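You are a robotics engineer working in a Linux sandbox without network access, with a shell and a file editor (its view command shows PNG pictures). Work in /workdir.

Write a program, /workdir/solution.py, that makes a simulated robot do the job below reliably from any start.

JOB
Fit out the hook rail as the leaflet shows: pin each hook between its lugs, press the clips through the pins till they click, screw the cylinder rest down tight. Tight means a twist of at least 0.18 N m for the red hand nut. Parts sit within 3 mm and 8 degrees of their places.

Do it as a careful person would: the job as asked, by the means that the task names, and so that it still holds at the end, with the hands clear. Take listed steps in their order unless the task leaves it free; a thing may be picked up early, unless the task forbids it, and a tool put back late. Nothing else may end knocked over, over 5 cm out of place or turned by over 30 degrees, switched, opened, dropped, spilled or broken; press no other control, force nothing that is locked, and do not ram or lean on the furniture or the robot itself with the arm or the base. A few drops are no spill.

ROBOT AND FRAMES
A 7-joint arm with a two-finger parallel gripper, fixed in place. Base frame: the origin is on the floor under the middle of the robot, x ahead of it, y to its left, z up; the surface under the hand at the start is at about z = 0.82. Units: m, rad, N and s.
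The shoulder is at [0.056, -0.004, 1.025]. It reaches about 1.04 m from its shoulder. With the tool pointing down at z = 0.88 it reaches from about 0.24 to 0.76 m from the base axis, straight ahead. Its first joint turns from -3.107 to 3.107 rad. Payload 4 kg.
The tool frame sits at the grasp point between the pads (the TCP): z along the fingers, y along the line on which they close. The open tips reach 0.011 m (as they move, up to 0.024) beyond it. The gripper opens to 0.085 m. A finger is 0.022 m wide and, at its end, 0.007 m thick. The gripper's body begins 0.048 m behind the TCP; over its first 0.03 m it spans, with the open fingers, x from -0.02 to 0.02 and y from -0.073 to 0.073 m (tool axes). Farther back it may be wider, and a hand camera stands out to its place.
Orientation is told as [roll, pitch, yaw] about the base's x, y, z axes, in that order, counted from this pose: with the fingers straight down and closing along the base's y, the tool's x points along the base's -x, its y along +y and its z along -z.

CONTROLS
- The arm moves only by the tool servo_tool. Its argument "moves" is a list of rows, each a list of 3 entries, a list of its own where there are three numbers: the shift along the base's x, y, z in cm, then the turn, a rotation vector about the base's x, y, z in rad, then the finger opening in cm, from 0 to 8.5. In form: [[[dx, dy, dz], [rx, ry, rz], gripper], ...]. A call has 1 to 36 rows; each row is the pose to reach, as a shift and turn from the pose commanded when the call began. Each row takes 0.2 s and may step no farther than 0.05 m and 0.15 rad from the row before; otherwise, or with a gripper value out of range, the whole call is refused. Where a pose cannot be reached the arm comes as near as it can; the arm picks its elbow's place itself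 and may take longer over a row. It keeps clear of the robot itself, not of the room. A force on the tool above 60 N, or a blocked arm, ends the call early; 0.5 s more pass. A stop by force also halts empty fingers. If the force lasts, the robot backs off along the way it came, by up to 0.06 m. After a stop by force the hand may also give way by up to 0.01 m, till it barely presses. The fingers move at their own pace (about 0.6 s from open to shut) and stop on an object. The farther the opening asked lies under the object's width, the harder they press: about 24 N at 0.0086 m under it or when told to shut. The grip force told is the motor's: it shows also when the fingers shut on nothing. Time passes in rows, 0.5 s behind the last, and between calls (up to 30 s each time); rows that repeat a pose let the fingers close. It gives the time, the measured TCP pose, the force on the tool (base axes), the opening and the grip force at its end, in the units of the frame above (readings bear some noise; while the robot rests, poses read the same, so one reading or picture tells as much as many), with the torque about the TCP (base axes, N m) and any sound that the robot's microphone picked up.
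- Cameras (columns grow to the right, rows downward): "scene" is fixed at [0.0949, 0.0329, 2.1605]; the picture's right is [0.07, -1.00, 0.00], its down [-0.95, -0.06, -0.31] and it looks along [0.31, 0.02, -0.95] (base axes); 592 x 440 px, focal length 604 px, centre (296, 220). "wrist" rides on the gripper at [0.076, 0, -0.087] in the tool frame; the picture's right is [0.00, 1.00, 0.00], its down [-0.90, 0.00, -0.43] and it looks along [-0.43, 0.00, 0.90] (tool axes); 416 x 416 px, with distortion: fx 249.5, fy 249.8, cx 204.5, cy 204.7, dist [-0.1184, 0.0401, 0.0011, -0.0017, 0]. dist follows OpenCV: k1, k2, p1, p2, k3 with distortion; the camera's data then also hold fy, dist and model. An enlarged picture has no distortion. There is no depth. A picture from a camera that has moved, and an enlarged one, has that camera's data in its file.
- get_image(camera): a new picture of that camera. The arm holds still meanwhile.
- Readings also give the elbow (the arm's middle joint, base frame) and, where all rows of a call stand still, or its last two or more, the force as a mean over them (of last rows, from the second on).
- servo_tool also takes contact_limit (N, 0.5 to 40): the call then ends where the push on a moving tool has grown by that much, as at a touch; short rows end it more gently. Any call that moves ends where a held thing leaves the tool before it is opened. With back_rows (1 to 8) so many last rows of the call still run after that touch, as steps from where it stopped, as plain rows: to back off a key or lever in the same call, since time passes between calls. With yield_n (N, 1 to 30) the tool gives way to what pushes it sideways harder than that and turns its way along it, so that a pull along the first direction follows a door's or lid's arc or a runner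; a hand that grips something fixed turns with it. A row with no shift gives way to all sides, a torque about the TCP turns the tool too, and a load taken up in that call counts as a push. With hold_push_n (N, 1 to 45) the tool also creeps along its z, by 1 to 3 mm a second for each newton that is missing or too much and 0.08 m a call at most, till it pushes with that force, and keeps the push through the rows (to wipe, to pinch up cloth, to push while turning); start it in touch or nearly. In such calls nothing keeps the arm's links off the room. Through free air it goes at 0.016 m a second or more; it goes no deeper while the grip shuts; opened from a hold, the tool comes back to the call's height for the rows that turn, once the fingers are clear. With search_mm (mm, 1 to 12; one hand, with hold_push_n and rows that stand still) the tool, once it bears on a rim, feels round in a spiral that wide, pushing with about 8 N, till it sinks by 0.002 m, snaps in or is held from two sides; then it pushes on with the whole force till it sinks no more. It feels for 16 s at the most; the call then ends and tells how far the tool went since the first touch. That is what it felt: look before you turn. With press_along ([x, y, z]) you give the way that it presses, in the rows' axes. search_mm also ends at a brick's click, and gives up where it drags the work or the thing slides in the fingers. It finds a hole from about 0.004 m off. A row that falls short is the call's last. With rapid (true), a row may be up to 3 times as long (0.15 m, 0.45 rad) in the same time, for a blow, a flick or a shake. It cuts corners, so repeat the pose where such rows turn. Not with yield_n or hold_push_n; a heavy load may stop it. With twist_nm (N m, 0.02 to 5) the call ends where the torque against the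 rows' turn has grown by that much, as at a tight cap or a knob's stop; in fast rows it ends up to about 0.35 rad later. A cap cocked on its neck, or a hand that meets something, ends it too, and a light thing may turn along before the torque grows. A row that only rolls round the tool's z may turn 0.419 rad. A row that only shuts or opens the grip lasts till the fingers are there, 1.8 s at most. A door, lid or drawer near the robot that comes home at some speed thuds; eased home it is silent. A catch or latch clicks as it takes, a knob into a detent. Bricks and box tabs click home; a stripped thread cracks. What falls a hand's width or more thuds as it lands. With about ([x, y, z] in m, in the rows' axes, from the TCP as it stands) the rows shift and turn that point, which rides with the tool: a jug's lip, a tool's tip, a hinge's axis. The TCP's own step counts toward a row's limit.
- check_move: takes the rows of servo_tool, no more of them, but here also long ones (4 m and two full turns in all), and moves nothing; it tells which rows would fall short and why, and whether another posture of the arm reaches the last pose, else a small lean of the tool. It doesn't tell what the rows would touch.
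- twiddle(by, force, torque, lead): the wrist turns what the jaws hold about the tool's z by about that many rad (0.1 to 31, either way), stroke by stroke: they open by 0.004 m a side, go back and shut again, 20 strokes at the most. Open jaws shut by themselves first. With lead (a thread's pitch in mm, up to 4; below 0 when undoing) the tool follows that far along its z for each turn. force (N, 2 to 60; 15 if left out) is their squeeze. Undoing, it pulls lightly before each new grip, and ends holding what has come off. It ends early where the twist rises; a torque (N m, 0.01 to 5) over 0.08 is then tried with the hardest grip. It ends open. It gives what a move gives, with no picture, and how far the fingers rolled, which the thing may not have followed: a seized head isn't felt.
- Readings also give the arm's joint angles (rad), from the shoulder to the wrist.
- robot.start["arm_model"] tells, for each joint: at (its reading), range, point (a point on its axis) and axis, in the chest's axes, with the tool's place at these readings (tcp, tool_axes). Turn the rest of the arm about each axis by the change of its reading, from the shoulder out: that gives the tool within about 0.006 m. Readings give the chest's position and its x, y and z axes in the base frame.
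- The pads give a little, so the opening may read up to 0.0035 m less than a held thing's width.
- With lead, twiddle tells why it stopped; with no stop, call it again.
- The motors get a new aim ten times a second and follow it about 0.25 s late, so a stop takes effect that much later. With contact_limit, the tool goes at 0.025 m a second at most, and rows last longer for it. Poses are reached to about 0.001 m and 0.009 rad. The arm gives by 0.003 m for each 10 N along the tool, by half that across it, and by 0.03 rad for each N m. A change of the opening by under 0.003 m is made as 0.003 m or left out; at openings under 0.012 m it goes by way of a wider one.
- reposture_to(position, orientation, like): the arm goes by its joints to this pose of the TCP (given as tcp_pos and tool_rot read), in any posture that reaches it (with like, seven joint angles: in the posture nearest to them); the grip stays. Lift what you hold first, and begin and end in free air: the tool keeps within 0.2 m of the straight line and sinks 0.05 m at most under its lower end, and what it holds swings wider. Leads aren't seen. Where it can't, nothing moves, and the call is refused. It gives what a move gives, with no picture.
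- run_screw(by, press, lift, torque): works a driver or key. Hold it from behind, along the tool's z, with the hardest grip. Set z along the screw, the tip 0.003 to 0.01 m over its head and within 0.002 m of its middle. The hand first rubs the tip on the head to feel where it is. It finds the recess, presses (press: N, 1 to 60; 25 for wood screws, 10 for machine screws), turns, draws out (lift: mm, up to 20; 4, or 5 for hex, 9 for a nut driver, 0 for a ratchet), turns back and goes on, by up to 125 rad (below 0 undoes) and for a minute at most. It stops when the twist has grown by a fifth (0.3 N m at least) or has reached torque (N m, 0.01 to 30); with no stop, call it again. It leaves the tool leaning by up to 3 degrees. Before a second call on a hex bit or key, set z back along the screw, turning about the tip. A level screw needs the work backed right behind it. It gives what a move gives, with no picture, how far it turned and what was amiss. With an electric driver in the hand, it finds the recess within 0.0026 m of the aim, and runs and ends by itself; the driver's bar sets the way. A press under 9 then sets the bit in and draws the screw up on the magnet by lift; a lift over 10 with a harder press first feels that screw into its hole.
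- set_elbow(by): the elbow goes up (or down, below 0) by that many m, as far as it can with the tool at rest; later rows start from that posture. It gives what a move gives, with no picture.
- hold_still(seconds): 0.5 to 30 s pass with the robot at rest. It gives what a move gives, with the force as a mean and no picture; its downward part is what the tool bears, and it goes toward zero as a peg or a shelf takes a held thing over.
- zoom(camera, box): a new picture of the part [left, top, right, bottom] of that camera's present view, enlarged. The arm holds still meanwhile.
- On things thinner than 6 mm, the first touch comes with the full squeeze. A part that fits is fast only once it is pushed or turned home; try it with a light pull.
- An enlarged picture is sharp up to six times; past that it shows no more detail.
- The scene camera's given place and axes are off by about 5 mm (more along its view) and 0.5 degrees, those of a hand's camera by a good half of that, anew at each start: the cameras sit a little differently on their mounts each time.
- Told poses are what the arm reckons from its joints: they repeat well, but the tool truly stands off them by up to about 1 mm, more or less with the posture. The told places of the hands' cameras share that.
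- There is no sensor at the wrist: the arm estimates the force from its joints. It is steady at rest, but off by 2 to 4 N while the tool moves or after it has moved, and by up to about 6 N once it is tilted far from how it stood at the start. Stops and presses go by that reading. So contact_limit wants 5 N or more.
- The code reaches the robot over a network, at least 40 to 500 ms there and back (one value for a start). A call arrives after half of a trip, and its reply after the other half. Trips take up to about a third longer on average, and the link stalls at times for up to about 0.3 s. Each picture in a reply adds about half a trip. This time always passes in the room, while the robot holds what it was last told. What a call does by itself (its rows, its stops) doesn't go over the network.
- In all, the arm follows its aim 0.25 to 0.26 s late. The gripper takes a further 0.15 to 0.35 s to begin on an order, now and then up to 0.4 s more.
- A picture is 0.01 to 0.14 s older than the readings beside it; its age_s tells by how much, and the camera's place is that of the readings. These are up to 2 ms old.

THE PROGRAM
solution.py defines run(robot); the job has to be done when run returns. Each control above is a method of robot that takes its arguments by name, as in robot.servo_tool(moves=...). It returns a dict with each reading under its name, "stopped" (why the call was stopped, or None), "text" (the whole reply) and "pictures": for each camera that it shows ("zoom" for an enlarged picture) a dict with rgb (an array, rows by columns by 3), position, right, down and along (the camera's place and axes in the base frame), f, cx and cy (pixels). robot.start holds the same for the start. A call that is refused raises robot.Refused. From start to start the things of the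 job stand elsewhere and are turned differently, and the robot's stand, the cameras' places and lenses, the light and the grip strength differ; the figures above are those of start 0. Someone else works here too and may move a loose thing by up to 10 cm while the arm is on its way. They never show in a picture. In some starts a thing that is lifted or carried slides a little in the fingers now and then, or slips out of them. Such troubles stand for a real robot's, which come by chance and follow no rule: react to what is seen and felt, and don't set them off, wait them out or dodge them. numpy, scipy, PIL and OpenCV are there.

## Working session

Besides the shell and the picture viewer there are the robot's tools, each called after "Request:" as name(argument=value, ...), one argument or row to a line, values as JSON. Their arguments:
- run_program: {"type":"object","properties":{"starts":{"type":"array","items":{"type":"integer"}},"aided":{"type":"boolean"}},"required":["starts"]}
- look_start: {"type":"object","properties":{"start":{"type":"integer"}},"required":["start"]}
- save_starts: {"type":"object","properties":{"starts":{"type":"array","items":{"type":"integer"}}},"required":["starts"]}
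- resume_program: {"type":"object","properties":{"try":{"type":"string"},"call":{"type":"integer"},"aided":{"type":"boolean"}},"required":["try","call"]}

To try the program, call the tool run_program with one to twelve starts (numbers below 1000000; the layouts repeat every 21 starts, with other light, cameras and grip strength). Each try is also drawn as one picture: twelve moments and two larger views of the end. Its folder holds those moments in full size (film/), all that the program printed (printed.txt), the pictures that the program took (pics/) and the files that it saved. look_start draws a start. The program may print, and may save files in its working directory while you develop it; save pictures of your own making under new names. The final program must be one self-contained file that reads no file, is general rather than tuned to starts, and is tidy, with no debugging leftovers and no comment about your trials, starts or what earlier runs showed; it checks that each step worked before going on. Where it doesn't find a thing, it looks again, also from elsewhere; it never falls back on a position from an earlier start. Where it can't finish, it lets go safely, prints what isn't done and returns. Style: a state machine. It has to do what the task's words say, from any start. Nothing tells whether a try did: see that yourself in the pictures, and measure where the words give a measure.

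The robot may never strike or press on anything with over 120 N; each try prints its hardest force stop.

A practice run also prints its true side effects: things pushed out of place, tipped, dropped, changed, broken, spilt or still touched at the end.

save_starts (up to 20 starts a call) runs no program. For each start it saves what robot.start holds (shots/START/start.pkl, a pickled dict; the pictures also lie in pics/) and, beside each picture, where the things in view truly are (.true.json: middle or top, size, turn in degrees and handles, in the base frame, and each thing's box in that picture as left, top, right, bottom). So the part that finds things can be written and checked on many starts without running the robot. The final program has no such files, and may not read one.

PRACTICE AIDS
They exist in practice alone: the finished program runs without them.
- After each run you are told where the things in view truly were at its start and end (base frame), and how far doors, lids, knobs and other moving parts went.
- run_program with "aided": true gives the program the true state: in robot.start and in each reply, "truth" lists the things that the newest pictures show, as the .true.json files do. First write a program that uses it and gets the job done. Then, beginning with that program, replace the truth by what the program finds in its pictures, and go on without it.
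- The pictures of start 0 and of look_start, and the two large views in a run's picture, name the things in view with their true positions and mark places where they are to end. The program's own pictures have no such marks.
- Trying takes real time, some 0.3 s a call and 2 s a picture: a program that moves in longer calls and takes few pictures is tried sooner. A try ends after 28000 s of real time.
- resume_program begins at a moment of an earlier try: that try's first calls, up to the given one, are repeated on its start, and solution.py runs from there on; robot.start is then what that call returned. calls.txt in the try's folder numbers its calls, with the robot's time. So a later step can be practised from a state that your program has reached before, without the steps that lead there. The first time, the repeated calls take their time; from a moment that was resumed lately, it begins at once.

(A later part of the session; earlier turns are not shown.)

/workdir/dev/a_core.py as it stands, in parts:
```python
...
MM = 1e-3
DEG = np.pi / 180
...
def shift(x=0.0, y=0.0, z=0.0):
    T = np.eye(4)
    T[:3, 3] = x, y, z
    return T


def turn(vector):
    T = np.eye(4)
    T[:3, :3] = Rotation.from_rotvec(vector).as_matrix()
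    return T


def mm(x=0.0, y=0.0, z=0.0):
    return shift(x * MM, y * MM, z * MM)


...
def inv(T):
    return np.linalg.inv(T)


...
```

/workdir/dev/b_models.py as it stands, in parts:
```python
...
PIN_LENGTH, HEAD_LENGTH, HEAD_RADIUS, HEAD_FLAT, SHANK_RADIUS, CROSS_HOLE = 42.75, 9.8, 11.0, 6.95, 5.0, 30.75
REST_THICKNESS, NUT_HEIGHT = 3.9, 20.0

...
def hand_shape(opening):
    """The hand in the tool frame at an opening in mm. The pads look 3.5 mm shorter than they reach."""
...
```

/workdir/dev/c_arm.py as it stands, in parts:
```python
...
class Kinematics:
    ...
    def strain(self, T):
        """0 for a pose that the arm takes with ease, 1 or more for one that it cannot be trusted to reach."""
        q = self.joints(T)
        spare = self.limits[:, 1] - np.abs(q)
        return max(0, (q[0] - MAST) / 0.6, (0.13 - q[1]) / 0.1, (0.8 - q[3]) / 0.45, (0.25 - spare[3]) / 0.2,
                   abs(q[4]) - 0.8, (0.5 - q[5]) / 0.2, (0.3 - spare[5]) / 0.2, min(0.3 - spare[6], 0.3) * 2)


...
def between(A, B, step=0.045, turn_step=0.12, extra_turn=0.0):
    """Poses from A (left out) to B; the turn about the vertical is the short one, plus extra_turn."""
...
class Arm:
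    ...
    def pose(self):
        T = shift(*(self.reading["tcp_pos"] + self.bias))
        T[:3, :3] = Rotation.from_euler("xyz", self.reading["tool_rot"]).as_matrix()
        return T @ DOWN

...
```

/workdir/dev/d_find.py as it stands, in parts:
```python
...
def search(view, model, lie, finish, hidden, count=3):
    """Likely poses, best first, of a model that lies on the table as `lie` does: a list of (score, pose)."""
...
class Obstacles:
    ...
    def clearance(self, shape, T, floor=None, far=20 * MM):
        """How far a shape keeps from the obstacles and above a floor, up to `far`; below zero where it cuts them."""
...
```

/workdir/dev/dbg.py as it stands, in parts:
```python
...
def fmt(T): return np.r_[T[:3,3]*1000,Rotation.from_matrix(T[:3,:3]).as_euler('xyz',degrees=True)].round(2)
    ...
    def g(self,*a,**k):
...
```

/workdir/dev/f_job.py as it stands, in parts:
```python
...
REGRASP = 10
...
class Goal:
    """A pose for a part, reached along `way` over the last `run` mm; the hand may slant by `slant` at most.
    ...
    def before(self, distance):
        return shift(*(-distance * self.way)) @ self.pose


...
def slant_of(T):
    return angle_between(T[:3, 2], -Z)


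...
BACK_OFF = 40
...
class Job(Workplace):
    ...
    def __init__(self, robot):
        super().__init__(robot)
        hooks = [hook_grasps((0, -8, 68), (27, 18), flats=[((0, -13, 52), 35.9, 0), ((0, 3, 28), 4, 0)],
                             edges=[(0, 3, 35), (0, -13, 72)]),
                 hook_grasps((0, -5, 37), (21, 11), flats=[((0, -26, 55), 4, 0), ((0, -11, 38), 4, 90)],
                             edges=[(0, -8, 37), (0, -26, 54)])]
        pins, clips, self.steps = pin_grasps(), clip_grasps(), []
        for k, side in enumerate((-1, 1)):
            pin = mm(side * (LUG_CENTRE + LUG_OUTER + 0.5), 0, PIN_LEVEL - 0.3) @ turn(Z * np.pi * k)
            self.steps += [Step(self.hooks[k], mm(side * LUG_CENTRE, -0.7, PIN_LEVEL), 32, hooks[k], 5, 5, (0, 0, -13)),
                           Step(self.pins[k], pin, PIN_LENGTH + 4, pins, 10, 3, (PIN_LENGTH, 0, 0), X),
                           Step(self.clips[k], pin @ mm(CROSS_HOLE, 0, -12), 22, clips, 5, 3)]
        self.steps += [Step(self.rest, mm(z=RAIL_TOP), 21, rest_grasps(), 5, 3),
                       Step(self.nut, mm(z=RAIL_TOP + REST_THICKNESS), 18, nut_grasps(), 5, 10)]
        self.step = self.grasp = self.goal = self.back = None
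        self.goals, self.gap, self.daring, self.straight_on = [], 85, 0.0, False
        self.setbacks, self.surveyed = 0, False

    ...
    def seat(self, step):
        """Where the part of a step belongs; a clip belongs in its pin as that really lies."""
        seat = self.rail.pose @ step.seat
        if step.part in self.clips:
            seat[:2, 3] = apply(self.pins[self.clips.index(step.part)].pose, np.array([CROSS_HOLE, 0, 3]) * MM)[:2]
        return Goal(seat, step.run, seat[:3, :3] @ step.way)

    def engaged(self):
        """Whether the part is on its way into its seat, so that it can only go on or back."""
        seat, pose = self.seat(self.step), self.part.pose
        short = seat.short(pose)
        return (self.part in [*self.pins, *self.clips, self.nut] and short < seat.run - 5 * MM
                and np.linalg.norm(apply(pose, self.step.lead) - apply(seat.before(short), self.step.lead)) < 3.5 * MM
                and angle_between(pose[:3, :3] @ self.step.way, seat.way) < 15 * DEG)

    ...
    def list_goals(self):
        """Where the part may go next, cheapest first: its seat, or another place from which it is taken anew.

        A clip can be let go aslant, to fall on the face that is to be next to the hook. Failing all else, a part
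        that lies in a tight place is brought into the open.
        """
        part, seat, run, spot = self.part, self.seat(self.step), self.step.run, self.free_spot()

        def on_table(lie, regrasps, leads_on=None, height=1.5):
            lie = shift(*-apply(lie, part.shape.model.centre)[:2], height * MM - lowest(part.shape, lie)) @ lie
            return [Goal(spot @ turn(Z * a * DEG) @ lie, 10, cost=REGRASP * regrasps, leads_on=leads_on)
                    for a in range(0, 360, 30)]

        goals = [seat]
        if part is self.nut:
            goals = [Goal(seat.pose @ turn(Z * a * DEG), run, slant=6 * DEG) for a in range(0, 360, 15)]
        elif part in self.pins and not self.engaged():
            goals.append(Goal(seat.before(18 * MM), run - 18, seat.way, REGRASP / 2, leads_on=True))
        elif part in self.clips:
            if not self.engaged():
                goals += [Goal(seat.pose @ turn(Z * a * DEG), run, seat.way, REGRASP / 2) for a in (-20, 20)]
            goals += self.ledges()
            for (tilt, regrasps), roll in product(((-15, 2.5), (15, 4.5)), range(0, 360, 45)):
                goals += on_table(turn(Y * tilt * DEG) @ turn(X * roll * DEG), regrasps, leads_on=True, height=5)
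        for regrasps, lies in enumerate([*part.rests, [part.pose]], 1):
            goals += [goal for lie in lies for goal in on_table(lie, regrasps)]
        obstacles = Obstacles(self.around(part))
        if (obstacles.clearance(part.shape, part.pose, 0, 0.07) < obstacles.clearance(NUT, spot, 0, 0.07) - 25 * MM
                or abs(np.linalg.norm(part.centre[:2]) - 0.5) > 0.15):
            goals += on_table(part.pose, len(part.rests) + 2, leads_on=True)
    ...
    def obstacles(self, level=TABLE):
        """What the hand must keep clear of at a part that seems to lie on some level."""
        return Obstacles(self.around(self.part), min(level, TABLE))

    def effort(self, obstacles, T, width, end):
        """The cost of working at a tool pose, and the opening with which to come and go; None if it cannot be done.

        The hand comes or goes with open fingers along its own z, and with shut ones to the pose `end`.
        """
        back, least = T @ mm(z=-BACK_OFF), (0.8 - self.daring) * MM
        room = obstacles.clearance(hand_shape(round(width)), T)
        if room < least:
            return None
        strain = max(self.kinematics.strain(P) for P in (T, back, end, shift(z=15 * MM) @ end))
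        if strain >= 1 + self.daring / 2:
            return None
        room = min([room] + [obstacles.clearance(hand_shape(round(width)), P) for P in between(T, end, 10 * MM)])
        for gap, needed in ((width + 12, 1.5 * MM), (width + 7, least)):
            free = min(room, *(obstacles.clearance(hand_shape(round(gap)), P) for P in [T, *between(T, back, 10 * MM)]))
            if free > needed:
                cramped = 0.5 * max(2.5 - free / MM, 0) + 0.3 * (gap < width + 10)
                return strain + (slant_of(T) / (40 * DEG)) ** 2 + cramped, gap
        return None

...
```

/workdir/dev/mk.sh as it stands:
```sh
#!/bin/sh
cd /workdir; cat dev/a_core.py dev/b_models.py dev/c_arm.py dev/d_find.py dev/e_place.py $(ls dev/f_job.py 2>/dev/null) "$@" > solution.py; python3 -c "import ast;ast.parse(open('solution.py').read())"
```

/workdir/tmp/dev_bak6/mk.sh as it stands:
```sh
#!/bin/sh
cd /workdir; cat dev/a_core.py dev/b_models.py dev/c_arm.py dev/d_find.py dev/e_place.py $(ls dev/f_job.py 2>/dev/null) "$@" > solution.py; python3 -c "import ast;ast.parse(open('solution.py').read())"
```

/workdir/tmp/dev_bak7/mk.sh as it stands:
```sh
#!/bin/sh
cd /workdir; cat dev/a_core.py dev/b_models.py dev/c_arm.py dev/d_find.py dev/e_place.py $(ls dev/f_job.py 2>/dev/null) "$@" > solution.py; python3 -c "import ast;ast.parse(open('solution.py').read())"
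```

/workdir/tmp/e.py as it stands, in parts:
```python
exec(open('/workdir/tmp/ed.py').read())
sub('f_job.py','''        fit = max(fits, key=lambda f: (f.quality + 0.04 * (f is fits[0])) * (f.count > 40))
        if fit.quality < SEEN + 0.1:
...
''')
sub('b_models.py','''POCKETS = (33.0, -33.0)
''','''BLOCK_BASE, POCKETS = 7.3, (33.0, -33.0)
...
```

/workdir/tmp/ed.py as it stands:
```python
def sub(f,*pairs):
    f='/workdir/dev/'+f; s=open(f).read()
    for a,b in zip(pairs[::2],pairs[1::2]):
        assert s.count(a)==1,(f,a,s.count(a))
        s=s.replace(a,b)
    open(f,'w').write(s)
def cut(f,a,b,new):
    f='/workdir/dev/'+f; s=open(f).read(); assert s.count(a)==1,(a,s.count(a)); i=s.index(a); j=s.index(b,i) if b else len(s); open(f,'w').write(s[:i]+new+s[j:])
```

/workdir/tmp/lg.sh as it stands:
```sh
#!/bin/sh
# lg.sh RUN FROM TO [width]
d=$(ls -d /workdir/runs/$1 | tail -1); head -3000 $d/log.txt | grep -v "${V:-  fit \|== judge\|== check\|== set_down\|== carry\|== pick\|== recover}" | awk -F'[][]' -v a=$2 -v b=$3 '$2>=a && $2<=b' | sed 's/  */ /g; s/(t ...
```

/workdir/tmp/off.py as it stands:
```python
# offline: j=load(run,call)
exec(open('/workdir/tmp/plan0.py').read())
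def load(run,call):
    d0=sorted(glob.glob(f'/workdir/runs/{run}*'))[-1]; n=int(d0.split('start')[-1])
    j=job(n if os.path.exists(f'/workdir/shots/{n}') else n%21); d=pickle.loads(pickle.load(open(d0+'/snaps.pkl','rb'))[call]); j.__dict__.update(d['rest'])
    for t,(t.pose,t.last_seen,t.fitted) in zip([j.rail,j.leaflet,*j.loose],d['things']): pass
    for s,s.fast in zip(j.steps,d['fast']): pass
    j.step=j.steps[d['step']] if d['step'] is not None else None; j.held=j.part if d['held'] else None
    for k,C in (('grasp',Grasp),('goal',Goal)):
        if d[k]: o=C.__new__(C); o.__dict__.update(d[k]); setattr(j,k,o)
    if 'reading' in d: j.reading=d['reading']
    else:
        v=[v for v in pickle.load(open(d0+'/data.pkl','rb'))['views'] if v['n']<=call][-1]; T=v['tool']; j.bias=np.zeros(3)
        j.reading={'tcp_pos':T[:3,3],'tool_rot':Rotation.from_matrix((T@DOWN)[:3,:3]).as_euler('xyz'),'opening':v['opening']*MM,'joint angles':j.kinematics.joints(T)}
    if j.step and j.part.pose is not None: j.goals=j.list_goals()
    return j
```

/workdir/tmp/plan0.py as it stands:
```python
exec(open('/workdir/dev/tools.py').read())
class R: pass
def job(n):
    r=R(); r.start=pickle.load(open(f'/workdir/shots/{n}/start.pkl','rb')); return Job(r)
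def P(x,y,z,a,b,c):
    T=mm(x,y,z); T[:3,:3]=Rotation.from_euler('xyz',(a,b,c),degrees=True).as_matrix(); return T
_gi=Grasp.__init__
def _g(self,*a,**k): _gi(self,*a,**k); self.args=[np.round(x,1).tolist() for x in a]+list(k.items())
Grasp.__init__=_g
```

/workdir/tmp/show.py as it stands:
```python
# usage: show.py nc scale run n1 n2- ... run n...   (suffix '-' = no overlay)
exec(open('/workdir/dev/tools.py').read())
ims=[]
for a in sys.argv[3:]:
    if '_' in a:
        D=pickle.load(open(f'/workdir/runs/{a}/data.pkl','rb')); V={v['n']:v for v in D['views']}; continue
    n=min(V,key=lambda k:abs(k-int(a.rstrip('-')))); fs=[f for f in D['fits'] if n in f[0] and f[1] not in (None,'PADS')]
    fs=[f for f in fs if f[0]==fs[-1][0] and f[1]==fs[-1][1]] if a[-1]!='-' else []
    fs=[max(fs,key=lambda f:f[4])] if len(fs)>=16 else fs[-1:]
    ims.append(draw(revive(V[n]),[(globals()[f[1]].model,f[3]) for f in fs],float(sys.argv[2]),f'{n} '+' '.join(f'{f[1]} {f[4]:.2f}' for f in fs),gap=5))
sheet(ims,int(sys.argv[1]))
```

```bash
cd /workdir; python3 - <<'E'
import glob,re
for f in sorted(glob.glob('runs/0[3-5]*/log.txt')):
    L=open(f,errors='ignore').readlines()[:4000]; g=None
    for i,l in enumerate(L):
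        if ' grasp [' in l: g=l
        m=re.search(r"hold change \(tool axes\) \[([^\]]*)\]",l)
        if m and g and ', 21.3, 0.' in g:
            v=[float(x) for x in m.group(1).split()]
            if abs(v[3])>7.5 or abs(v[4])>7.5 or abs(v[2])>3: print(f.split('/')[1],l.split()[0],v,'|',L[i+1].strip()[:50])
E
```

```text
030_start0 [147] [-1.31, 0.13, 11.25, 2.55, 1.31, -0.18] | [151]   fit CLIP [151] 0.74 304 d [ 0.04 -0.01  0.
031_start1 [508] [-0.66, 0.07, -1.19, 13.36, -0.0, -2.29] | [510]   fit CLIP [510] 0.78 281 d [ 0.1  -0.03 -0.
040_start9 [163] [-0.56, -0.22, -0.8, 8.38, -0.69, 0.24] | [165]   hold change (tool axes) [ 0.13  0.14 -0.05
042_start12 [150] [-0.75, -0.12, -1.05, 11.7, 0.46, -1.25] | [150]   goal cost 30
042_start16 [244] [-0.61, -0.11, -2.05, 15.04, -0.7, -2.24] | [246]   hold change (tool axes) [ 0.02  0.16  0.05
042_start17 [524] [-1.25, 0.04, -0.83, 17.56, 0.95, -2.0] | [526]   hold change (tool axes) [-0.28  0.09  0.21
052_start21 [261] [-0.78, -0.0, -0.75, 10.76, 0.19, -1.89] | [263]   hold change (tool axes) [-0.12 -0.01  0.1 
056_start22 [270] [-0.36, 0.04, -1.44, 12.38, -0.05, -2.99] | [272]   hold change (tool axes) [-0.18  0.03  0.13
056_start26 [153] [-0.8, -0.26, -3.43, 16.47, -0.34, -3.06] | [153]   goal cost 25.0
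056_start26 [463] [-0.38, -0.02, -0.76, 8.58, 0.11, -1.21] | [465]   hold change (tool axes) [-0.05  0.    0.03
056_start28 [500] [-0.31, -0.04, -1.59, 10.83, 0.04, -1.2] | [502]   hold change (tool axes) [-0.02 -0.02  0.02
057_start33 [318] [-0.66, -0.03, -2.02, 15.69, -0.94, -1.92] | [318]   goal cost 25.0
```

```bash
cd /workdir; cat > tmp/t9.py <<'E'
exec(open('/workdir/tmp/off.py').read())
for run,k0 in (('056_start26',153),('057_start33',318),('056_start22',270),('056_start28',500)):
    S=pickle.load(open(f'/workdir/runs/{run}/snaps.pkl','rb')); k=min(n for n in S if n>k0)
    j=load(run,k); ob=j.obstacles(); tool=inv(j.hold); seat=j.seat(j.step); print(run,k,'hold',fmt(j.hold).round(1))
    for roll,yaw in product((0,-8,8),(0,-20,20)):
        P=seat.pose@turn(Z*yaw*DEG)@mm(z=12)@turn(X*roll*DEG)@mm(z=-12); g=Goal(P,22,-P[:3,2],5)
        T=g.pose@tool; end=g.before(g.run)@tool; back=T@mm(z=-BACK_OFF)
        print('   ',roll,yaw,'slant',round(slant_of(T)/DEG),'room',round(ob.clearance(hand_shape(21),T)/MM,2),'strain',[round(float(j.kinematics.strain(P)),2) for P in (T,back,end,shift(z=15*MM)@end)],'way',round(min(ob.clearance(hand_shape(21),P) for P in between(T,end,10*MM))/MM,2),'open',[round(float(min(ob.clearance(hand_shape(gp),P) for P in [T,*between(T,back,10*MM)])/MM),2) for gp in (33,28)])
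E
python3 tmp/t9.py
```

```text
056_start26 157 hold [  -4.5   -2.5   44.1 -162.2    7.5   -1. ]
    0 0 slant 19 room 3.38 strain [1.19, 2.03, 1.82, 2.03] way 3.81 open [3.55, 3.46]
    0 -20 slant 19 room 0.19 strain [0.38, 0.82, 0.51, 0.62] way 1.14 open [-0.63, 0.09]
    0 20 slant 19 room -2.45 strain [2.03, 2.24, 2.17, 2.26] way -2.11 open [0.2, -2.2]
    -8 0 slant 27 room 3.43 strain [2.28, 2.48, 2.41, 2.5] way 3.81 open [3.58, 3.51]
    -8 -20 slant 27 room 1.47 strain [1.33, 2.09, 1.99, 2.08] way 4.24 open [2.28, 1.81]
    -8 20 slant 27 room -2.46 strain [2.54, 2.73, 2.67, 2.76] way -2.48 open [0.5, -1.83]
    8 0 slant 12 room 3.34 strain [0.18, 0.53, 0.26, 0.35] way 3.95 open [3.46, 3.4]
    8 -20 slant 12 room -1.23 strain [0.0, 0.06, 0.0, 0.0] way -0.85 open [-0.75, -1.01]
    8 20 slant 12 room -2.44 strain [0.56, 1.11, 0.64, 0.77] way 0.08 open [-0.46, -2.38]
057_start33 326 hold [  -4.4   -2.6   44.2 -162.4    8.    -2.2]
    0 0 slant 19 room 3.31 strain [1.78, 1.91, 1.82, 1.91] way 4.26 open [3.54, 3.42]
    0 -20 slant 19 room 0.29 strain [0.61, 1.15, 0.77, 0.91] way 0.31 open [-1.65, -0.86]
    0 20 slant 19 room -1.6 strain [1.95, 2.17, 2.09, 2.18] way -1.59 open [1.36, -1.05]
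    -8 0 slant 27 room 3.42 strain [2.16, 2.36, 2.28, 2.37] way 4.26 open [3.62, 3.52]
    -8 -20 slant 27 room 1.55 strain [1.78, 1.92, 1.82, 1.91] way 3.54 open [1.39, 1.9]
    -8 20 slant 27 room -1.61 strain [2.47, 2.66, 2.59, 2.68] way -1.65 open [1.68, -0.67]
    8 0 slant 12 room 3.21 strain [0.44, 0.86, 0.53, 0.65] way 4.52 open [3.29, 3.23]
    8 -20 slant 12 room -2.19 strain [0.0, 0.25, 0.08, 0.17] way -2.12 open [-2.07, -2.13]
    8 20 slant 13 room -1.57 strain [0.98, 1.78, 1.12, 1.38] way 0.41 open [0.68, -1.51]
056_start22 272 hold [  -2.7    1.1   47.3 -167.1    7.7   -1.7]
    0 0 slant 15 room 2.35 strain [0.0, 0.0, 0.0, 0.0] way 4.04 open [3.24, 2.47]
    0 -20 slant 15 room 1.36 strain [0.0, 0.0, 0.0, 0.0] way 4.55 open [2.88, 1.98]
    0 20 slant 15 room -6.16 strain [0.0, 0.0, 0.0, 0.0] way -6.13 open [-3.43, -4.7]
    -8 0 slant 22 room 2.36 strain [0.0, 0.0, 0.0, 0.0] way 4.36 open [4.35, 3.04]
    -8 -20 slant 22 room 2.22 strain [0.0, 0.0, 0.0, 0.0] way 4.98 open [4.11, 2.89]
    -8 20 slant 22 room -1.19 strain [0.01, 0.0, 0.0, 0.0] way -0.96 open [2.46, 1.19]
    8 0 slant 9 room 2.2 strain [0.0, 0.0, 0.0, 0.0] way 4.56 open [2.59, 2.4]
    8 -20 slant 9 room 0.29 strain [0.0, 0.0, 0.0, 0.0] way 4.63 open [1.35, 0.8]
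    8 20 slant 9 room -5.95 strain [0.0, 0.0, 0.0, 0.0] way -5.9 open [-5.83, -5.89]
056_start28 502 hold [  -3.5    2.1   46.4 -168.6    7.1   -0.5]
    0 0 slant 14 room 2.75 strain [0.0, 0.0, 0.0, 0.0] way 3.49 open [2.9, 2.82]
    0 -20 slant 13 room 0.42 strain [0.0, 0.0, 0.0, 0.0] way 4.64 open [1.5, 0.85]
    0 20 slant 14 room -5.89 strain [0.0, 0.0, 0.0, 0.0] way -5.89 open [-3.26, -4.52]
    -8 0 slant 21 room 2.77 strain [0.0, 0.0, 0.0, 0.0] way 4.91 open [3.01, 2.84]
    -8 -20 slant 21 room 1.57 strain [0.0, 0.0, 0.0, 0.0] way 5.42 open [2.76, 1.95]
    -8 20 slant 21 room -1.02 strain [0.0, 0.0, 0.0, 0.0] way -0.41 open [2.63, 1.36]
    8 0 slant 8 room 2.72 strain [0.0, 0.0, 0.0, 0.0] way 4.29 open [2.82, 2.74]
    8 -20 slant 8 room -0.95 strain [0.0, 0.0, 0.0, 0.0] way 4.69 open [-0.01, -0.5]
    8 20 slant 8 room -5.83 strain [0.0, 0.0, 0.0, 0.0] way -5.82 open [-5.72, -5.78]
```

```bash
cd /workdir; python3 - <<'E'
exec(open('tmp/ed.py').read())
sub('f_job.py','''            if not self.engaged():
                goals += [Goal(seat.pose @ turn(Z * a * DEG), run, seat.way, REGRASP / 2) for a in (-20, 20)]
''','''            for askew in () if self.engaged() else (20 * Z, -20 * Z, 4 * X, -4 * X, 8 * X, -8 * X):
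                T = seat.pose @ mm(z=CLIP_DEPTH) @ turn(askew * DEG) @ mm(z=-CLIP_DEPTH)
                goals.append(Goal(T, run, -T[:3, 2], REGRASP / 2 + abs(askew[0]) / 10))
''','pin @ mm(CROSS_HOLE, 0, -12)','pin @ mm(CROSS_HOLE, 0, -CLIP_DEPTH)',
'if strain >= 1 + self.daring / 2:','if strain >= 1 + np.sqrt(self.daring) / 2:',
'''        A clip can be let go aslant, to fall on the face that is to be next to the hook. Failing all else, a part
        that lies in a tight place is brought into the open.
''','''        A pin can be left half way in. A clip can be left askew in its pin, laid on a ledge, or let go aslant to fall
        on the face that is to be next to the hook. Failing all else, a part in a tight place is brought into the open.
''')
sub('b_models.py','REST_THICKNESS, NUT_HEIGHT = 3.9, 20.0','CLIP_DEPTH, REST_THICKNESS, NUT_HEIGHT = 12.0, 3.9, 20.0')
E
cat dev/res.sh; grep -n "\[31[0-9]\]" runs/057_start33/log.txt | cut -c1-100; sed -n 312,322p runs/057_start33/calls.txt | cut -c1-100
```

```text
#!/bin/sh
# res.sh RUNPREFIX CALL [extra files]
cd /workdir; d=$(ls -d /workdir/runs/$1* | tail -1); echo "RESUME=('$d',$2)" > tmp/res.py; shift; shift; dev/mk.sh dev/dbg.py tmp/res.py "$@"; echo $d
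120:[311] == carry left clip t 592
121:[312]   hold change (tool axes) [-0.22 -0.09  0.3   0.23  0.37 -0.8 ] w 21.3 grip 28.6 q 0.71
122:[318]   hold change (tool axes) [-0.66 -0.03 -2.02 15.69 -0.94 -1.92] w 20.0 grip 28.9 q 0.74
123:[318]   goal cost 25.0
312 592.5 s zoom
313 596.5 s servo_tool
314 597.9 s servo_tool
315 600.6 s servo_tool
316 602.2 s servo_tool
317 603.3 s servo_tool
318 603.4 s zoom
319 607.0 s servo_tool
320 609.5 s servo_tool
321 611.3 s servo_tool
322 611.4 s zoom
```

```bash
cd /workdir; dev/res.sh 057_start33 311
```

```text
/workdir/runs/057_start33
```

Request:
resume_program(
  try="057_start33",
  call=317,
)

```text
start 33: the program ran to its end; ended at 725 s after 67 calls; force stops 0; side effects: none; picture: runs/058_start33/film.png
truly, at the start (base frame, m): cylinder hook middle [0.068, 0.589, 0.873], turned -28.0 degrees; clevis pin middle [0.491, 0.32, 0.845], turned 14.0 degrees; hose hook middle [0.01, 0.622, 0.865], turned -28.0 degrees; clevis pin middle [0.473, 0.251, 0.836], turned 135.0 degrees; cylinder rest middle [0.249, 0.403, 0.828], turned -165.0 degrees; red hand nut middle [0.367, 0.337, 0.83], turned 157.0 degrees; hook block middle [0.043, 0.613, 0.829], turned -28.0 degrees
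truly, at the end (base frame, m): cylinder hook middle [0.267, 0.605, 0.931], turned -45.0 degrees; clevis pin middle [0.275, 0.609, 0.901], turned -43.0 degrees; hose hook middle [0.01, 0.622, 0.865], turned -28.0 degrees; clevis pin middle [0.473, 0.251, 0.836], turned 135.0 degrees; cylinder rest middle [0.249, 0.403, 0.828], turned -165.0 degrees; hitch clip middle [0.293, 0.606, 0.91], turned -45.0 degrees; red hand nut middle [0.367, 0.337, 0.83], turned 157.0 degrees; leaflet middle [0.472, 0.681, 0.953], turned -36.0 degrees; hook block middle [0.043, 0.613, 0.829], turned -28.0 degrees; pin block middle [0.508, 0.268, 0.832], turned -76.0 degrees
Trouble: the left clip is no longer where it was.
Not done: hose hook, right pin, right clip, cylinder rest, hand nut.
```

```bash
cd /workdir; V=XXXX tmp/lg.sh 058_start33 0 900
```

```text
[311] == carry left clip t 603
[312] hold change [-0.77 -0.08 -1.87 16.17 -0.4 -2.35] w 20.0 grip 28.2 q 0.73
[312] goal cost 5.8
[314] hold change [-0.05 0.04 0.16 0.36 1.11 -0.65] w 20.0 grip 28.3 q 0.79
[314] goal cost 5.8
[314] fit RAIL [314] 0.83 554 d [-0.56 0.15 -0.71 0.11 0.07 -0.1 ]
[314] == set_down left clip t 607
[317] {'cl': 5} stop: row 19: touch {} F [ 0.3 -0.2 2.2] w 20.0
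[317] part vs goal [ 0.2 -0.21 0.53 -0.17 0.15 -0.06]
[319] == check left clip t 620
[331] == judge left clip t 643
[331] seat miss [ 0.57 2.17 -0.51 5.85 -0.67 -4.81] fitted False
[331] == pick left clip t 643
[331] grasp [[0.0, 9.4, 37.8], 21.3, 0.1, 180, 0, -7, 8, 15] gap 33 slant 9 0.0 s
[335] !! TROUBLE the left clip is no longer where it was
[335] == recover left clip t 649
[335] == find left clip t 649
[349] == judge left clip t 673
[349] seat miss [ 0.26 1.91 0.34 1.39 0.03 -4.7 ] fitted False
[349] == pick left clip t 673
[349] grasp [[0.0, 9.4, 37.8], 21.3, 0.1, 180, 0, -7, 8, 15] gap 33 slant 7 0.0 s
[356] == push_on left clip t 685
[358] {'cl': 5} F [-0.35 -0.5 5.7 ] w 21.3
[358] part vs goal [ 0.17 0.63 -0.16 0.19 -0.06 -0.21]
[358] == press left clip t 689
[359] {} F [-0.81 -1.85 10.73] w 21.3
[360] {} F [-0.48 -0.87 12.66] w 21.3
[361] {} stop: None {'heard': 'snap'} F [-1.32 -2.64 14.1 ] w 21.3
[362] {} F [-1.18 0.86 5.37] w 21.3
[364] == check left clip t 698
[378] == judge left clip t 725
[378] seat miss [-0.69 0.2 -0.34 -1.73 0.17 -0.3 ] fitted True
[378] peak MB 157 cpu 7
```

```bash
cd /workdir; dev/mk.sh dev/dbg.py
```

```text
(no output)
```

Request:
run_program(
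  starts=[36,37,38,39,40,42],
)

```text
start 36: the program ran to its end; ended at 1024 s after 418 calls; force stops 0; side effects: none; picture: runs/059_start36/film.png
truly, at the start (base frame, m): cylinder hook middle [0.658, 0.041, 0.873], turned -135.0 degrees; clevis pin middle [0.4, -0.484, 0.845], turned -34.0 degrees; hose hook middle [0.706, 0.087, 0.865], turned -135.0 degrees; clevis pin middle [0.369, -0.529, 0.845], turned -34.0 degrees; cylinder rest middle [0.568, -0.094, 0.828], turned -124.0 degrees; red hand nut middle [0.419, -0.156, 0.83], turned -77.0 degrees
truly, at the end (base frame, m): cylinder hook middle [0.64, -0.16, 0.931], turned -135.0 degrees; clevis pin middle [0.645, -0.168, 0.901], turned -134.0 degrees; hose hook middle [0.494, -0.309, 0.923], turned -135.0 degrees; clevis pin middle [0.501, -0.312, 0.901], turned 44.0 degrees; cylinder rest middle [0.562, -0.228, 0.894], turned -135.0 degrees; hitch clip middle [0.642, -0.186, 0.91], turned -135.0 degrees; hitch clip middle [0.504, -0.294, 0.91], turned 45.0 degrees; red hand nut middle [0.573, -0.24, 0.9], turned -51.0 degrees; leaflet middle [0.765, -0.316, 0.953], turned -121.0 degrees; hook block middle [0.688, 0.058, 0.829], turned -135.0 degrees
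Trouble: the right clip is no longer where it was.
The hook rail is fitted out.

start 37: the program ran to its end; ended at 1057 s after 417 calls; force stops 0; side effects: none; picture: runs/059_start37/film.png
truly, at the start (base frame, m): cylinder hook middle [0.057, 0.512, 0.873], turned -80.0 degrees; clevis pin middle [0.275, 0.228, 0.831], turned -51.0 degrees; hose hook middle [0.047, 0.577, 0.865], turned -80.0 degrees; clevis pin middle [0.379, 0.246, 0.845], turned 81.0 degrees; cylinder rest middle [0.262, 0.437, 0.828], turned 14.0 degrees; hitch clip middle [0.431, 0.224, 0.852], turned -9.0 degrees; hitch clip middle [0.439, 0.279, 0.852], turned -9.0 degrees; red hand nut middle [0.185, 0.329, 0.83], turned 23.0 degrees; hook block middle [0.06, 0.546, 0.829], turned -80.0 degrees; pin block middle [0.379, 0.25, 0.832], turned -9.0 degrees; leaflet middle [0.467, 0.608, 0.953], turned -54.0 degrees
truly, at the end (base frame, m): cylinder hook middle [0.266, 0.535, 0.931], turned -46.0 degrees; clevis pin middle [0.418, 0.395, 0.901], turned 134.0 degrees; hose hook middle [0.416, 0.387, 0.923], turned -44.0 degrees; clevis pin middle [0.275, 0.539, 0.901], turned -44.0 degrees; cylinder rest middle [0.335, 0.455, 0.894], turned -45.0 degrees; hitch clip middle [0.401, 0.398, 0.91], turned 135.0 degrees; hitch clip middle [0.292, 0.536, 0.911], turned -44.0 degrees; red hand nut middle [0.347, 0.467, 0.9], turned 128.0 degrees; leaflet middle [0.467, 0.608, 0.953], turned -54.0 degrees; pin block middle [0.379, 0.252, 0.832], turned -8.0 degrees; hook block middle [0.06, 0.546, 0.829], turned -80.0 degrees
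The hook rail is fitted out.

start 38: the program ran to its end; ended at 1526 s after 644 calls; force stops 0; side effects: none; picture: runs/059_start38/film.png
truly, at the start (base frame, m): cylinder hook middle [0.224, 0.541, 0.873], turned -37.0 degrees; clevis pin middle [0.551, 0.267, 0.828], turned -155.0 degrees; hose hook middle [0.172, 0.582, 0.865], turned -37.0 degrees; clevis pin middle [0.602, 0.122, 0.845], turned -154.0 degrees; cylinder rest middle [0.378, 0.342, 0.828], turned 151.0 degrees; hitch clip middle [0.625, 0.074, 0.852], turned -68.0 degrees; hitch clip middle [0.677, 0.095, 0.852], turned -68.0 degrees; red hand nut middle [0.627, 0.301, 0.83], turned -87.0 degrees; hook block middle [0.203, 0.568, 0.829], turned -37.0 degrees
truly, at the end (base frame, m): cylinder hook middle [0.372, 0.499, 0.931], turned -46.0 degrees; clevis pin middle [0.381, 0.503, 0.901], turned -44.0 degrees; hose hook middle [0.521, 0.352, 0.923], turned -45.0 degrees; clevis pin middle [0.524, 0.36, 0.901], turned 134.0 degrees; cylinder rest middle [0.441, 0.42, 0.894], turned -45.0 degrees; hitch clip middle [0.398, 0.5, 0.91], turned -45.0 degrees; hitch clip middle [0.507, 0.363, 0.91], turned 135.0 degrees; red hand nut middle [0.453, 0.431, 0.9], turned 173.0 degrees; leaflet middle [0.548, 0.596, 0.953], turned -40.0 degrees; hook block middle [0.203, 0.568, 0.829], turned -37.0 degrees
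Trouble: the arm stopped (stopped in row 9: the held thing left the tool).
Trouble: the right clip stuck 11 mm before its seat.
Trouble: the right clip stuck 7 mm before its seat.
Trouble: the right clip stuck 13 mm before its seat.
Trouble: the right clip is no longer where it was.
The hook rail is fitted out.

start 39: the program ran to its end; ended at 1232 s after 521 calls; force stops 0; side effects: none; picture: runs/059_start39/film.png
truly, at the start (base frame, m): cylinder hook middle [0.162, 0.656, 0.873], turned -21.0 degrees; clevis pin middle [0.392, 0.292, 0.832], turned 92.0 degrees; hose hook middle [0.101, 0.681, 0.865], turned -21.0 degrees; clevis pin middle [0.42, 0.203, 0.833], turned 88.0 degrees; cylinder rest middle [0.333, 0.402, 0.828], turned -6.0 degrees; hitch clip middle [0.541, 0.217, 0.852], turned -48.0 degrees; red hand nut middle [0.608, 0.261, 0.83], turned -70.0 degrees; pin block middle [0.475, 0.231, 0.832], turned -48.0 degrees
truly, at the end (base frame, m): cylinder hook middle [0.302, 0.569, 0.931], turned -45.0 degrees; clevis pin middle [0.31, 0.574, 0.901], turned -44.0 degrees; hose hook middle [0.451, 0.423, 0.923], turned -44.0 degrees; clevis pin middle [0.453, 0.43, 0.901], turned 134.0 degrees; cylinder rest middle [0.371, 0.49, 0.894], turned -42.0 degrees; hitch clip middle [0.328, 0.571, 0.91], turned -44.0 degrees; hitch clip middle [0.436, 0.434, 0.911], turned 135.0 degrees; red hand nut middle [0.382, 0.502, 0.9], turned 68.0 degrees; leaflet middle [0.545, 0.685, 0.953], turned -42.0 degrees; pin block middle [0.476, 0.232, 0.832], turned -47.0 degrees; hook block middle [0.135, 0.676, 0.829], turned -21.0 degrees
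Trouble: the left pin is no longer where it was.
Trouble: the cylinder rest stuck 6 mm before its seat.
Trouble: the arm stopped (stopped in row 4: the held thing left the tool).
The hook rail is fitted out.

start 40: the program ran to its end; ended at 1194 s after 492 calls; force stops 0; side effects: none; picture: runs/059_start40/film.png
truly, at the start (base frame, m): cylinder hook middle [0.137, 0.642, 0.873], turned -30.0 degrees; clevis pin middle [0.499, 0.213, 0.845], turned 66.0 degrees; hose hook middle [0.08, 0.677, 0.865], turned -30.0 degrees; clevis pin middle [0.549, 0.191, 0.845], turned 66.0 degrees; cylinder rest middle [0.259, 0.434, 0.828], turned -128.0 degrees; hitch clip middle [0.593, 0.155, 0.852], turned -24.0 degrees; hitch clip middle [0.616, 0.206, 0.852], turned -24.0 degrees; red hand nut middle [0.683, 0.394, 0.83], turned -88.0 degrees; pin block middle [0.55, 0.194, 0.832], turned -24.0 degrees; leaflet middle [0.422, 0.656, 0.953], turned -50.0 degrees
truly, at the end (base frame, m): cylinder hook middle [0.266, 0.534, 0.931], turned -46.0 degrees; clevis pin middle [0.275, 0.538, 0.901], turned -44.0 degrees; hose hook middle [0.415, 0.387, 0.923], turned -45.0 degrees; clevis pin middle [0.418, 0.395, 0.901], turned 134.0 degrees; cylinder rest middle [0.336, 0.455, 0.894], turned -45.0 degrees; hitch clip middle [0.401, 0.398, 0.91], turned 135.0 degrees; hitch clip middle [0.293, 0.535, 0.911], turned -46.0 degrees; red hand nut middle [0.347, 0.467, 0.9], turned -22.0 degrees; leaflet middle [0.422, 0.656, 0.953], turned -50.0 degrees; hook block middle [0.113, 0.667, 0.829], turned -30.0 degrees
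Trouble: the left clip stuck 14 mm before its seat.
Trouble: the arm stopped (stopped in row 7: the held thing left the tool).
Trouble: the arm stopped (stopped in row 3: the held thing left the tool).
Trouble: the hand nut is no longer where it was.
The hook rail is fitted out.

start 42: the program ran to its end; ended at 1176 s after 416 calls; force stops 0; side effects: none; picture: runs/059_start42/film.png
truly, at the start (base frame, m): cylinder hook middle [0.533, 0.349, 0.873], turned -122.0 degrees; clevis pin middle [0.609, -0.145, 0.845], turned 5.0 degrees; hose hook middle [0.569, 0.404, 0.865], turned -122.0 degrees; clevis pin middle [0.614, -0.2, 0.845], turned 5.0 degrees; cylinder rest middle [0.454, 0.074, 0.828], turned 58.0 degrees; hitch clip middle [0.605, -0.256, 0.852], turned -85.0 degrees; hitch clip middle [0.661, -0.251, 0.852], turned -85.0 degrees; red hand nut middle [0.466, -0.159, 0.83], turned -23.0 degrees; hook block middle [0.558, 0.372, 0.829], turned -122.0 degrees
truly, at the end (base frame, m): cylinder hook middle [0.616, 0.189, 0.931], turned -90.0 degrees; clevis pin middle [0.625, 0.186, 0.901], turned -89.0 degrees; hose hook middle [0.617, -0.019, 0.923], turned -90.0 degrees; clevis pin middle [0.625, -0.016, 0.901], turned 88.0 degrees; cylinder rest middle [0.609, 0.085, 0.894], turned -89.0 degrees; hitch clip middle [0.636, 0.172, 0.91], turned -90.0 degrees; hitch clip middle [0.616, -0.002, 0.911], turned 89.0 degrees; red hand nut middle [0.625, 0.085, 0.9], turned 174.0 degrees; leaflet middle [0.816, -0.02, 0.953], turned -84.0 degrees; pin block middle [0.619, -0.2, 0.832], turned -85.0 degrees; hook block middle [0.558, 0.372, 0.829], turned -122.0 degrees
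Trouble: the arm stopped (stopped in row 6: the held thing left the tool).
The hook rail is fitted out.
```

```bash
cd /workdir; n=$(grep -n "== find right clip" runs/059_start38/log.txt | head -1 | sed 's/.*\[\([0-9]*\)\].*/\1/'); tmp/lg.sh 059_start38 $n 590 125 | grep -v "^\[[0-9]*\] {} F"; echo; tmp/lg.sh 059_start40 120 200 125 | grep -v "^\[[0-9]*\] {} F"
```

```text
[343] seat miss [-0.79 0.05 -0.36 -3.5 0.27 0.34] fitted True
[343] == find right clip t 707
[349] seat miss [666.4 91.18 827.97 -2.25 0.14 -68.21] fitted False
[349] grasp [[0.0, 9.4, 37.8], 21.3, 0.1, 180, 0, -7, 8, 15] gap 33 slant 7 0.0 s
[358] hold change [-0.17 0.21 0.21 0.75 0.54 -0.86] w 21.3 grip 30.4 q 0.6
[365] hold change [-0.33 -1.08 2.77 13.38 -4.57 -2.75] w 20.5 grip 31.2 q 0.6
[367] hold change [ 0.08 -0.07 -0.07 -0.94 -1.08 -0.78] w 20.5 grip 30.4 q 0.57
[369] {'cl': 5} stop: row 12: touch {} F [-2.7 -0.3 0. ] w 20.5
[369] part vs goal [-0.09 -0.22 11.29 -0.16 0.01 0.02]
[370] !! TROUBLE the right clip stuck 11 mm before its seat
[372] hold change [ 0.07 -0.25 -0.11 0.38 0.49 -0.23] w 20.5 grip 30.6 q 0.59
[374] hold change [ 0.08 -0.01 -0.18 -0.05 0.06 -0.27] w 20.5 grip 30.6 q 0.59
[381] {'cl': 5} stop: row 14: touch {} F [-1.4 0.8 -0.9] w 20.0
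[381] part vs goal [-0.13 1.12 6.67 0.04 0.27 -0. ]
[382] !! TROUBLE the right clip stuck 7 mm before its seat
[384] hold change [-0.24 -0.33 -3.87 1.79 0.48 -0.97] w 20.0 grip 29.9 q 0.57
[386] hold change [ 0.11 0.02 -0.29 -0.04 0.01 0.17] w 20.0 grip 30.7 q 0.55
[390] {'cl': 5} stop: row 9: touch {} F [-0.6 -0.7 -0.3] w 20.0
[390] part vs goal [ 0.7 -0.5 13.13 -0.09 -0.1 0.22]
[391] !! TROUBLE the right clip stuck 13 mm before its seat
[393] hold change [ 0.06 -0.34 -0.26 0.23 0.01 -0.21] w 20.0 grip 30.3 q 0.56
[393] goal cost 25.0
[400] hold change [-0.09 -0.18 -0.16 -0.54 -0.06 0.31] w 20.0 grip 30.5 q 0.51
[400] goal cost 25.0
[402] part vs goal [-1.16 0.06 -3.02 0.2 0.03 -0.03]
[409] == find right clip t 849
[413] changes 413 vs 43 [(158, [238, 165]), (36, [282, 167]), (20, [196, 152])]
[422] discern right clip [415, 419, 422] [444. 174. 829.] q [0.72, 0.72, 0.68, 0.62] [ 435.34 175.06 820.41 117.07 -89.36 -12
[432] seat miss [ 435.18 175.63 820.74 -105.97 -89.71 102.46] fitted False
[432] grasp [[0, 6, 24], 48.2, 6.0, 0, 90, 90, ('depth', -0.8)] gap 60 slant 0 0.8 s
[439] {'cl': 5} stop: row 11: touch {} F [-1. 0.4 0.6] w 53.2
[444] hold change [-0.16 -0.84 0.38 0.26 0.83 0.48] w 47.5 grip 19.8 q 0.64
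[444] goal cost 10.772047347750295
[450] hold change [-0.01 -0.43 -0.05 -0.27 -1.63 0.2 ] w 47.5 grip 19.9 q 0.66
[450] goal cost 10.772047347750295
[453] part vs goal [-2.17 -0.29 0.1 0.13 -0.08 -0.02]
[461] seat miss [647.79 83.27 828.7 -13.69 -89.67 126.57] fitted False
[461] grasp [[0.0, 9.4, 37.8], 21.3, 7.0, 0, 0, 45, -7.5, 3.5] gap 33 slant 45 0.3 s
[472] hold change [-0.08 -0.12 0. -0.73 -0.48 0.07] w 21.3 grip 30.5 q 0.68
[478] hold change [-0.01 -0.05 0.09 -0.35 0.02 0.34] w 21.3 grip 30.7 q 0.79
[485] {'cl': 5} stop: row 17: touch {} F [-2.1 -1.3 0.8] w 21.3
[485] part vs goal [ 0.18 -0.15 0.65 -0.36 -0.04 -0.21]
[493] seat miss [ 0.18 -0.88 0.98 -2.29 -0.7 -1.45] fitted False
[493] grasp [[0.0, 9.4, 37.8], 21.3, 0.1, 180, 0, -7, 8, 15] gap 33 slant 7 0.0 s
[496] !! TROUBLE the right clip is no longer where it was
[496] == find right clip t 1040
[505] seat miss [-0.21 -3.4 0.15 -9.11 -0.08 -1.44] fitted False
[505] grasp [[0.0, 9.4, 37.8], 21.3, 0.1, 180, 0, -7, 8, 15] gap 33 slant 11 0.0 s
[511] == push_on right clip t 1074
[513] {'cl': 5} stop: row 5: touch {} F [-0.9 -0.1 -0.7] w 20.8
[513] part vs goal [-0.54 -0.92 0.53 -0.09 0. -0.01]
[513] == press right clip t 1078
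[516] {} stop: None {'heard': 'snap'} F [-3.59 -1.78 13.2 ] w 20.8
[526] seat miss [-0.58 -0.82 0.01 -1.85 -0.01 0.64] fitted True
[526] == find cylinder rest t 1106
[532] seat miss [369.39 327.03 819.26 0.24 -0.15 150.88] fitted False
[532] grasp [[0.0, -33.9, 12.0], 3.2, 0.5, 180, ('lean', -15), ('depth', 3.5)] gap 15 slant 15 0.0 s
[544] hold change [-0.11 0.22 -0.15 -0.01 0.42 -0.1 ] w 3.5 grip 27.2 q 0.76
[551] hold change [ 1.49 -0.06 1.36 -2.35 2.35 -0.23] w 3.5 grip 27.5 q 0.7
[551] goal cost 10
[555] hold change [ 0.67 0.25 4.05 0.66 4.38 -2.16] w 3.2 grip 26.4 q 0.78
[555] goal cost 10
[557] hold change [-0.04 0.13 0.14 0.07 0.07 -0.21] w 3.2 grip 26.1 q 0.76
[557] goal cost 10
[564] {'cl': 5} stop: row 12: touch {} F [-0.9 0.38 3.63] w 3.2
[564] part vs goal [-0.22 -0.2 -2.26 -0.14 0.43 -0.07]
[575] seat miss [374.71 312.65 819.74 -0.27 0.04 -0.16] fitted False
[575] grasp [[0.0, -33.9, 12.0], 3.2, 0.0, 0, ('lean', 0), ('depth', 6.5)] gap 15 slant 0 0.0 s
[583] hold change [ 0.11 0.02 -0.15 0.08 0.34 0.08] w 3.5 grip 26.9 q 0.75
[587] hold change [-0.01 0.03 0.04 0.37 -0.22 -0. ] w 3.5 grip 27.5 q 0.71
[590] {'cl': 5} stop: row 17: touch {} F [-1.7 -0.5 1.3] w 3.5
[590] part vs goal [ 0.29 0.19 0.24 0.04 -0.22 0.02]

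[129] seat miss [-0.43 0.12 -0.15 -1.75 -0.11 0.21] fitted True
[129] == find left clip t 261
[136] seat miss [610.19 196.94 827.33 -2.32 -0.7 -25.03] fitted False
[136] grasp [[0.0, 9.4, 37.8], 21.3, 0.1, 180, 0, -7, 8, 15] gap 33 slant 7 0.0 s
[145] hold change [ 0.08 0.49 0.1 1.21 0.43 -0.4 ] w 21.2 grip 37.0 q 0.63
[151] hold change [ 0.66 -1.11 0.74 12.97 -3.61 -1.7 ] w 20.0 grip 36.5 q 0.57
[153] hold change [-0.88 0.7 -0.9 0.24 0.58 0.52] w 20.0 grip 36.9 q 0.54
[158] {'cl': 5} stop: row 8: touch {} F [-0.3 0.9 -0.4] w 20.0
[158] part vs goal [ 0.11 0.92 14.38 0.22 -0.12 0.06]
[159] !! TROUBLE the left clip stuck 14 mm before its seat
[161] hold change [-0.68 0.31 -1.04 0.87 3.21 -1.13] w 20.0 grip 36.7 q 0.66
[163] hold change [-0.01 0.08 -0.01 0.06 0.25 -0.57] w 20.0 grip 36.8 q 0.67
[165] {'cl': 5} stop: row 17: touch {} F [-0.9 0.4 1.7] w 20.0
[165] part vs goal [ 0.05 0.03 0.38 0.1 0.09 -0.17]
[165] == press left clip t 336
[168] {} stop: None {'heard': 'snap'} F [-0.47 1.39 11.03] w 20.4
[180] seat miss [ 0.01 0.21 0.13 -1.84 -0.26 -1.27] fitted True
[180] == find hose hook t 364
[191] seat miss [ 82.66 682.81 840.15 -0.12 0.02 -29.77] fitted False
[191] grasp [[0, -5, 37], 12, 0.0, -90, ('lean', 0), ('depth', 21)] gap 24 slant 0 0.0 s
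[200] {'cl': 15} stop: row 7: the held thing left the tool {} F [-0.7 1.8 -2. ] w 0.0
[200] !! TROUBLE the arm stopped (stopped in row 7: the held thing left the tool)
```

```bash
cd /workdir; n=$(grep -n "== find cylinder rest" runs/059_start39/log.txt | head -1 | sed 's/.*\[\([0-9]*\)\].*/\1/'); tmp/lg.sh 059_start39 $n 590 125 | grep -v "^\[[0-9]*\] {} F"; grep -h "seat miss.*True" runs/05[679]_*/log.txt | awk -F'[][]' '{print $4}' | python3 -c "
import sys,numpy as np
a=np.array([[float(x) for x in l.split()] for l in sys.stdin]); print(len(a), np.percentile(np.linalg.norm(a[:,:3],axis=1),[50,90,99,100]))"; grep -h "heard" runs/05[679]_*/log.txt | grep -o "'heard': '[^']*'" | sort | uniq -c
```

```text
[395] seat miss [-0.11 -0.54 0.49 -1.68 -0.28 0.12] fitted True
[395] == find cylinder rest t 802
[402] seat miss [333.83 416.58 819.19 -0.01 0.18 -6.4 ] fitted False
[402] grasp [[0.0, -33.9, 12.0], 3.2, 0.0, 180, ('lean', 0), ('depth', 6.5)] gap 15 slant 0 0.1 s
[410] hold change [-0.07 -0.25 -0.2 -0.15 0.03 -0.56] w 3.6 grip 27.2 q 0.8
[414] hold change [ 0.03 -0. -0.09 -0.21 -0.02 -0.06] w 3.6 grip 26.8 q 0.79
[416] {'cl': 5} stop: row 14: touch {} F [0.4 1.2 2.8] w 3.6
[416] part vs goal [ 0.3 -0.04 6.37 -0.03 -0.11 -0.14]
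[416] >> feel_round 
[419] !! TROUBLE the cylinder rest stuck 6 mm before its seat
[421] hold change [ 0.24 0.19 6.71 -0.31 0.06 0.03] w 3.6 grip 27.2 q 0.82
[423] hold change [-0.03 -0.02 0.08 0.09 0.04 0. ] w 3.6 grip 27.3 q 0.81
[424] {'cl': 6} stop: row 4: the held thing left the tool {} F [-0.62 1.83 1.71] w 0.0
[424] !! TROUBLE the arm stopped (stopped in row 4: the held thing left the tool)
[426] == look_back cylinder rest t 860
[426] == find cylinder rest t 860
[429] changes 429 vs 38 [(242, [209, 152]), (119, [315, 202]), (50, [92, 155])]
[440] discern cylinder rest [431, 433, 440] [353. 488. 895.] q [0.67, 0.67, 0.67, 0.56] [380.45 500.7 884.98 -0.47 -0.42 -42.
[448] seat miss [ 0.01 0.09 -0.2 -0.57 -0.08 2.83] fitted True
[448] == find hand nut t 908
[454] seat miss [606.54 260.41 818.93 0.45 0.58 110.12] fitted False
[454] grasp [[0, 0, 14], 26.5, 0.0, 0, 0, 0, ('depth', 11)] gap 38 slant 1 0.4 s
[462] hold change [-0.45 0.12 0.74 -1.16 0.42 -0.46] w 26.0 grip 30.8 q 0.74
[470] hold change [ 0.15 -0.02 -3.45 1.44 0.12 0.79] w 25.6 grip 30.7 q 0.79
[470] goal cost 10
[475] hold change [ 0.09 0.01 -0.12 -0.46 1.03 -0.17] w 25.6 grip 31.2 q 0.71
[475] goal cost 10
[478] {'cl': 5} stop: row 11: touch {} F [2. 0.9 3.1] w 25.6
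[478] part vs goal [ 0.07 -0.19 -1.64 -0.04 0.07 0.06]
[485] seat miss [274.44 394.54 818.92 -0.12 0.94 0.46] fitted False
[485] grasp [[0, 0, 14], 26.5, 0.0, 0, 0, 0, ('depth', 11)] gap 38 slant 1 0.3 s
[494] hold change [-0.31 -0.1 -0.11 0.4 0.36 0.2 ] w 26.0 grip 30.5 q 0.69
[500] hold change [ 0.05 0.02 0.01 -0.28 -0.37 -0.23] w 26.0 grip 30.5 q 0.74
[506] {'cl': 5} stop: row 9: touch {} F [0.6 1.5 2.2] w 26.0
[506] part vs goal [ 0.04 0.23 6.92 0.24 -0.12 0.22]
[506] == tighten hand nut t 1022
[509] call twiddle {'by': 12.5, 'force': 20, 'torque': 0.3, 'lead': 1.25} stop: None {'fingers rolled': 12.497, 'strokes': 5}
[510] call twiddle {'by': 12.5, 'force': 20, 'torque': 0.3, 'lead': 1.25} stop: None {'fingers rolled': 12.497, 'strokes': 5}
[511] call twiddle {'by': 12.5, 'force': 20, 'torque': 0.3, 'lead': 1.25} stop: None {'fingers rolled': 12.497, 'strokes': 5}
[512] call twiddle {'by': 12.5, 'force': 20, 'torque': 0.3, 'lead': 1.25} stop: the twist at the wrist rose to the torque ask
[519] seat miss [ -0.41 0.47 -0.41 0.17 1.87 -67.26] fitted True
[519] == finish t 1227
[521] peak MB 241 cpu 90
144 [0.74190964 1.29787714 2.31007102 2.55886694]
      1 'heard': 'pop'
     37 'heard': 'snap'
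      4 'heard': 'thud'
```

```bash
cd /workdir; python3 tmp/show.py 3 1.1 059_start38 367 374 386 059_start40 153 163 163-
```

```text
(no output)
```

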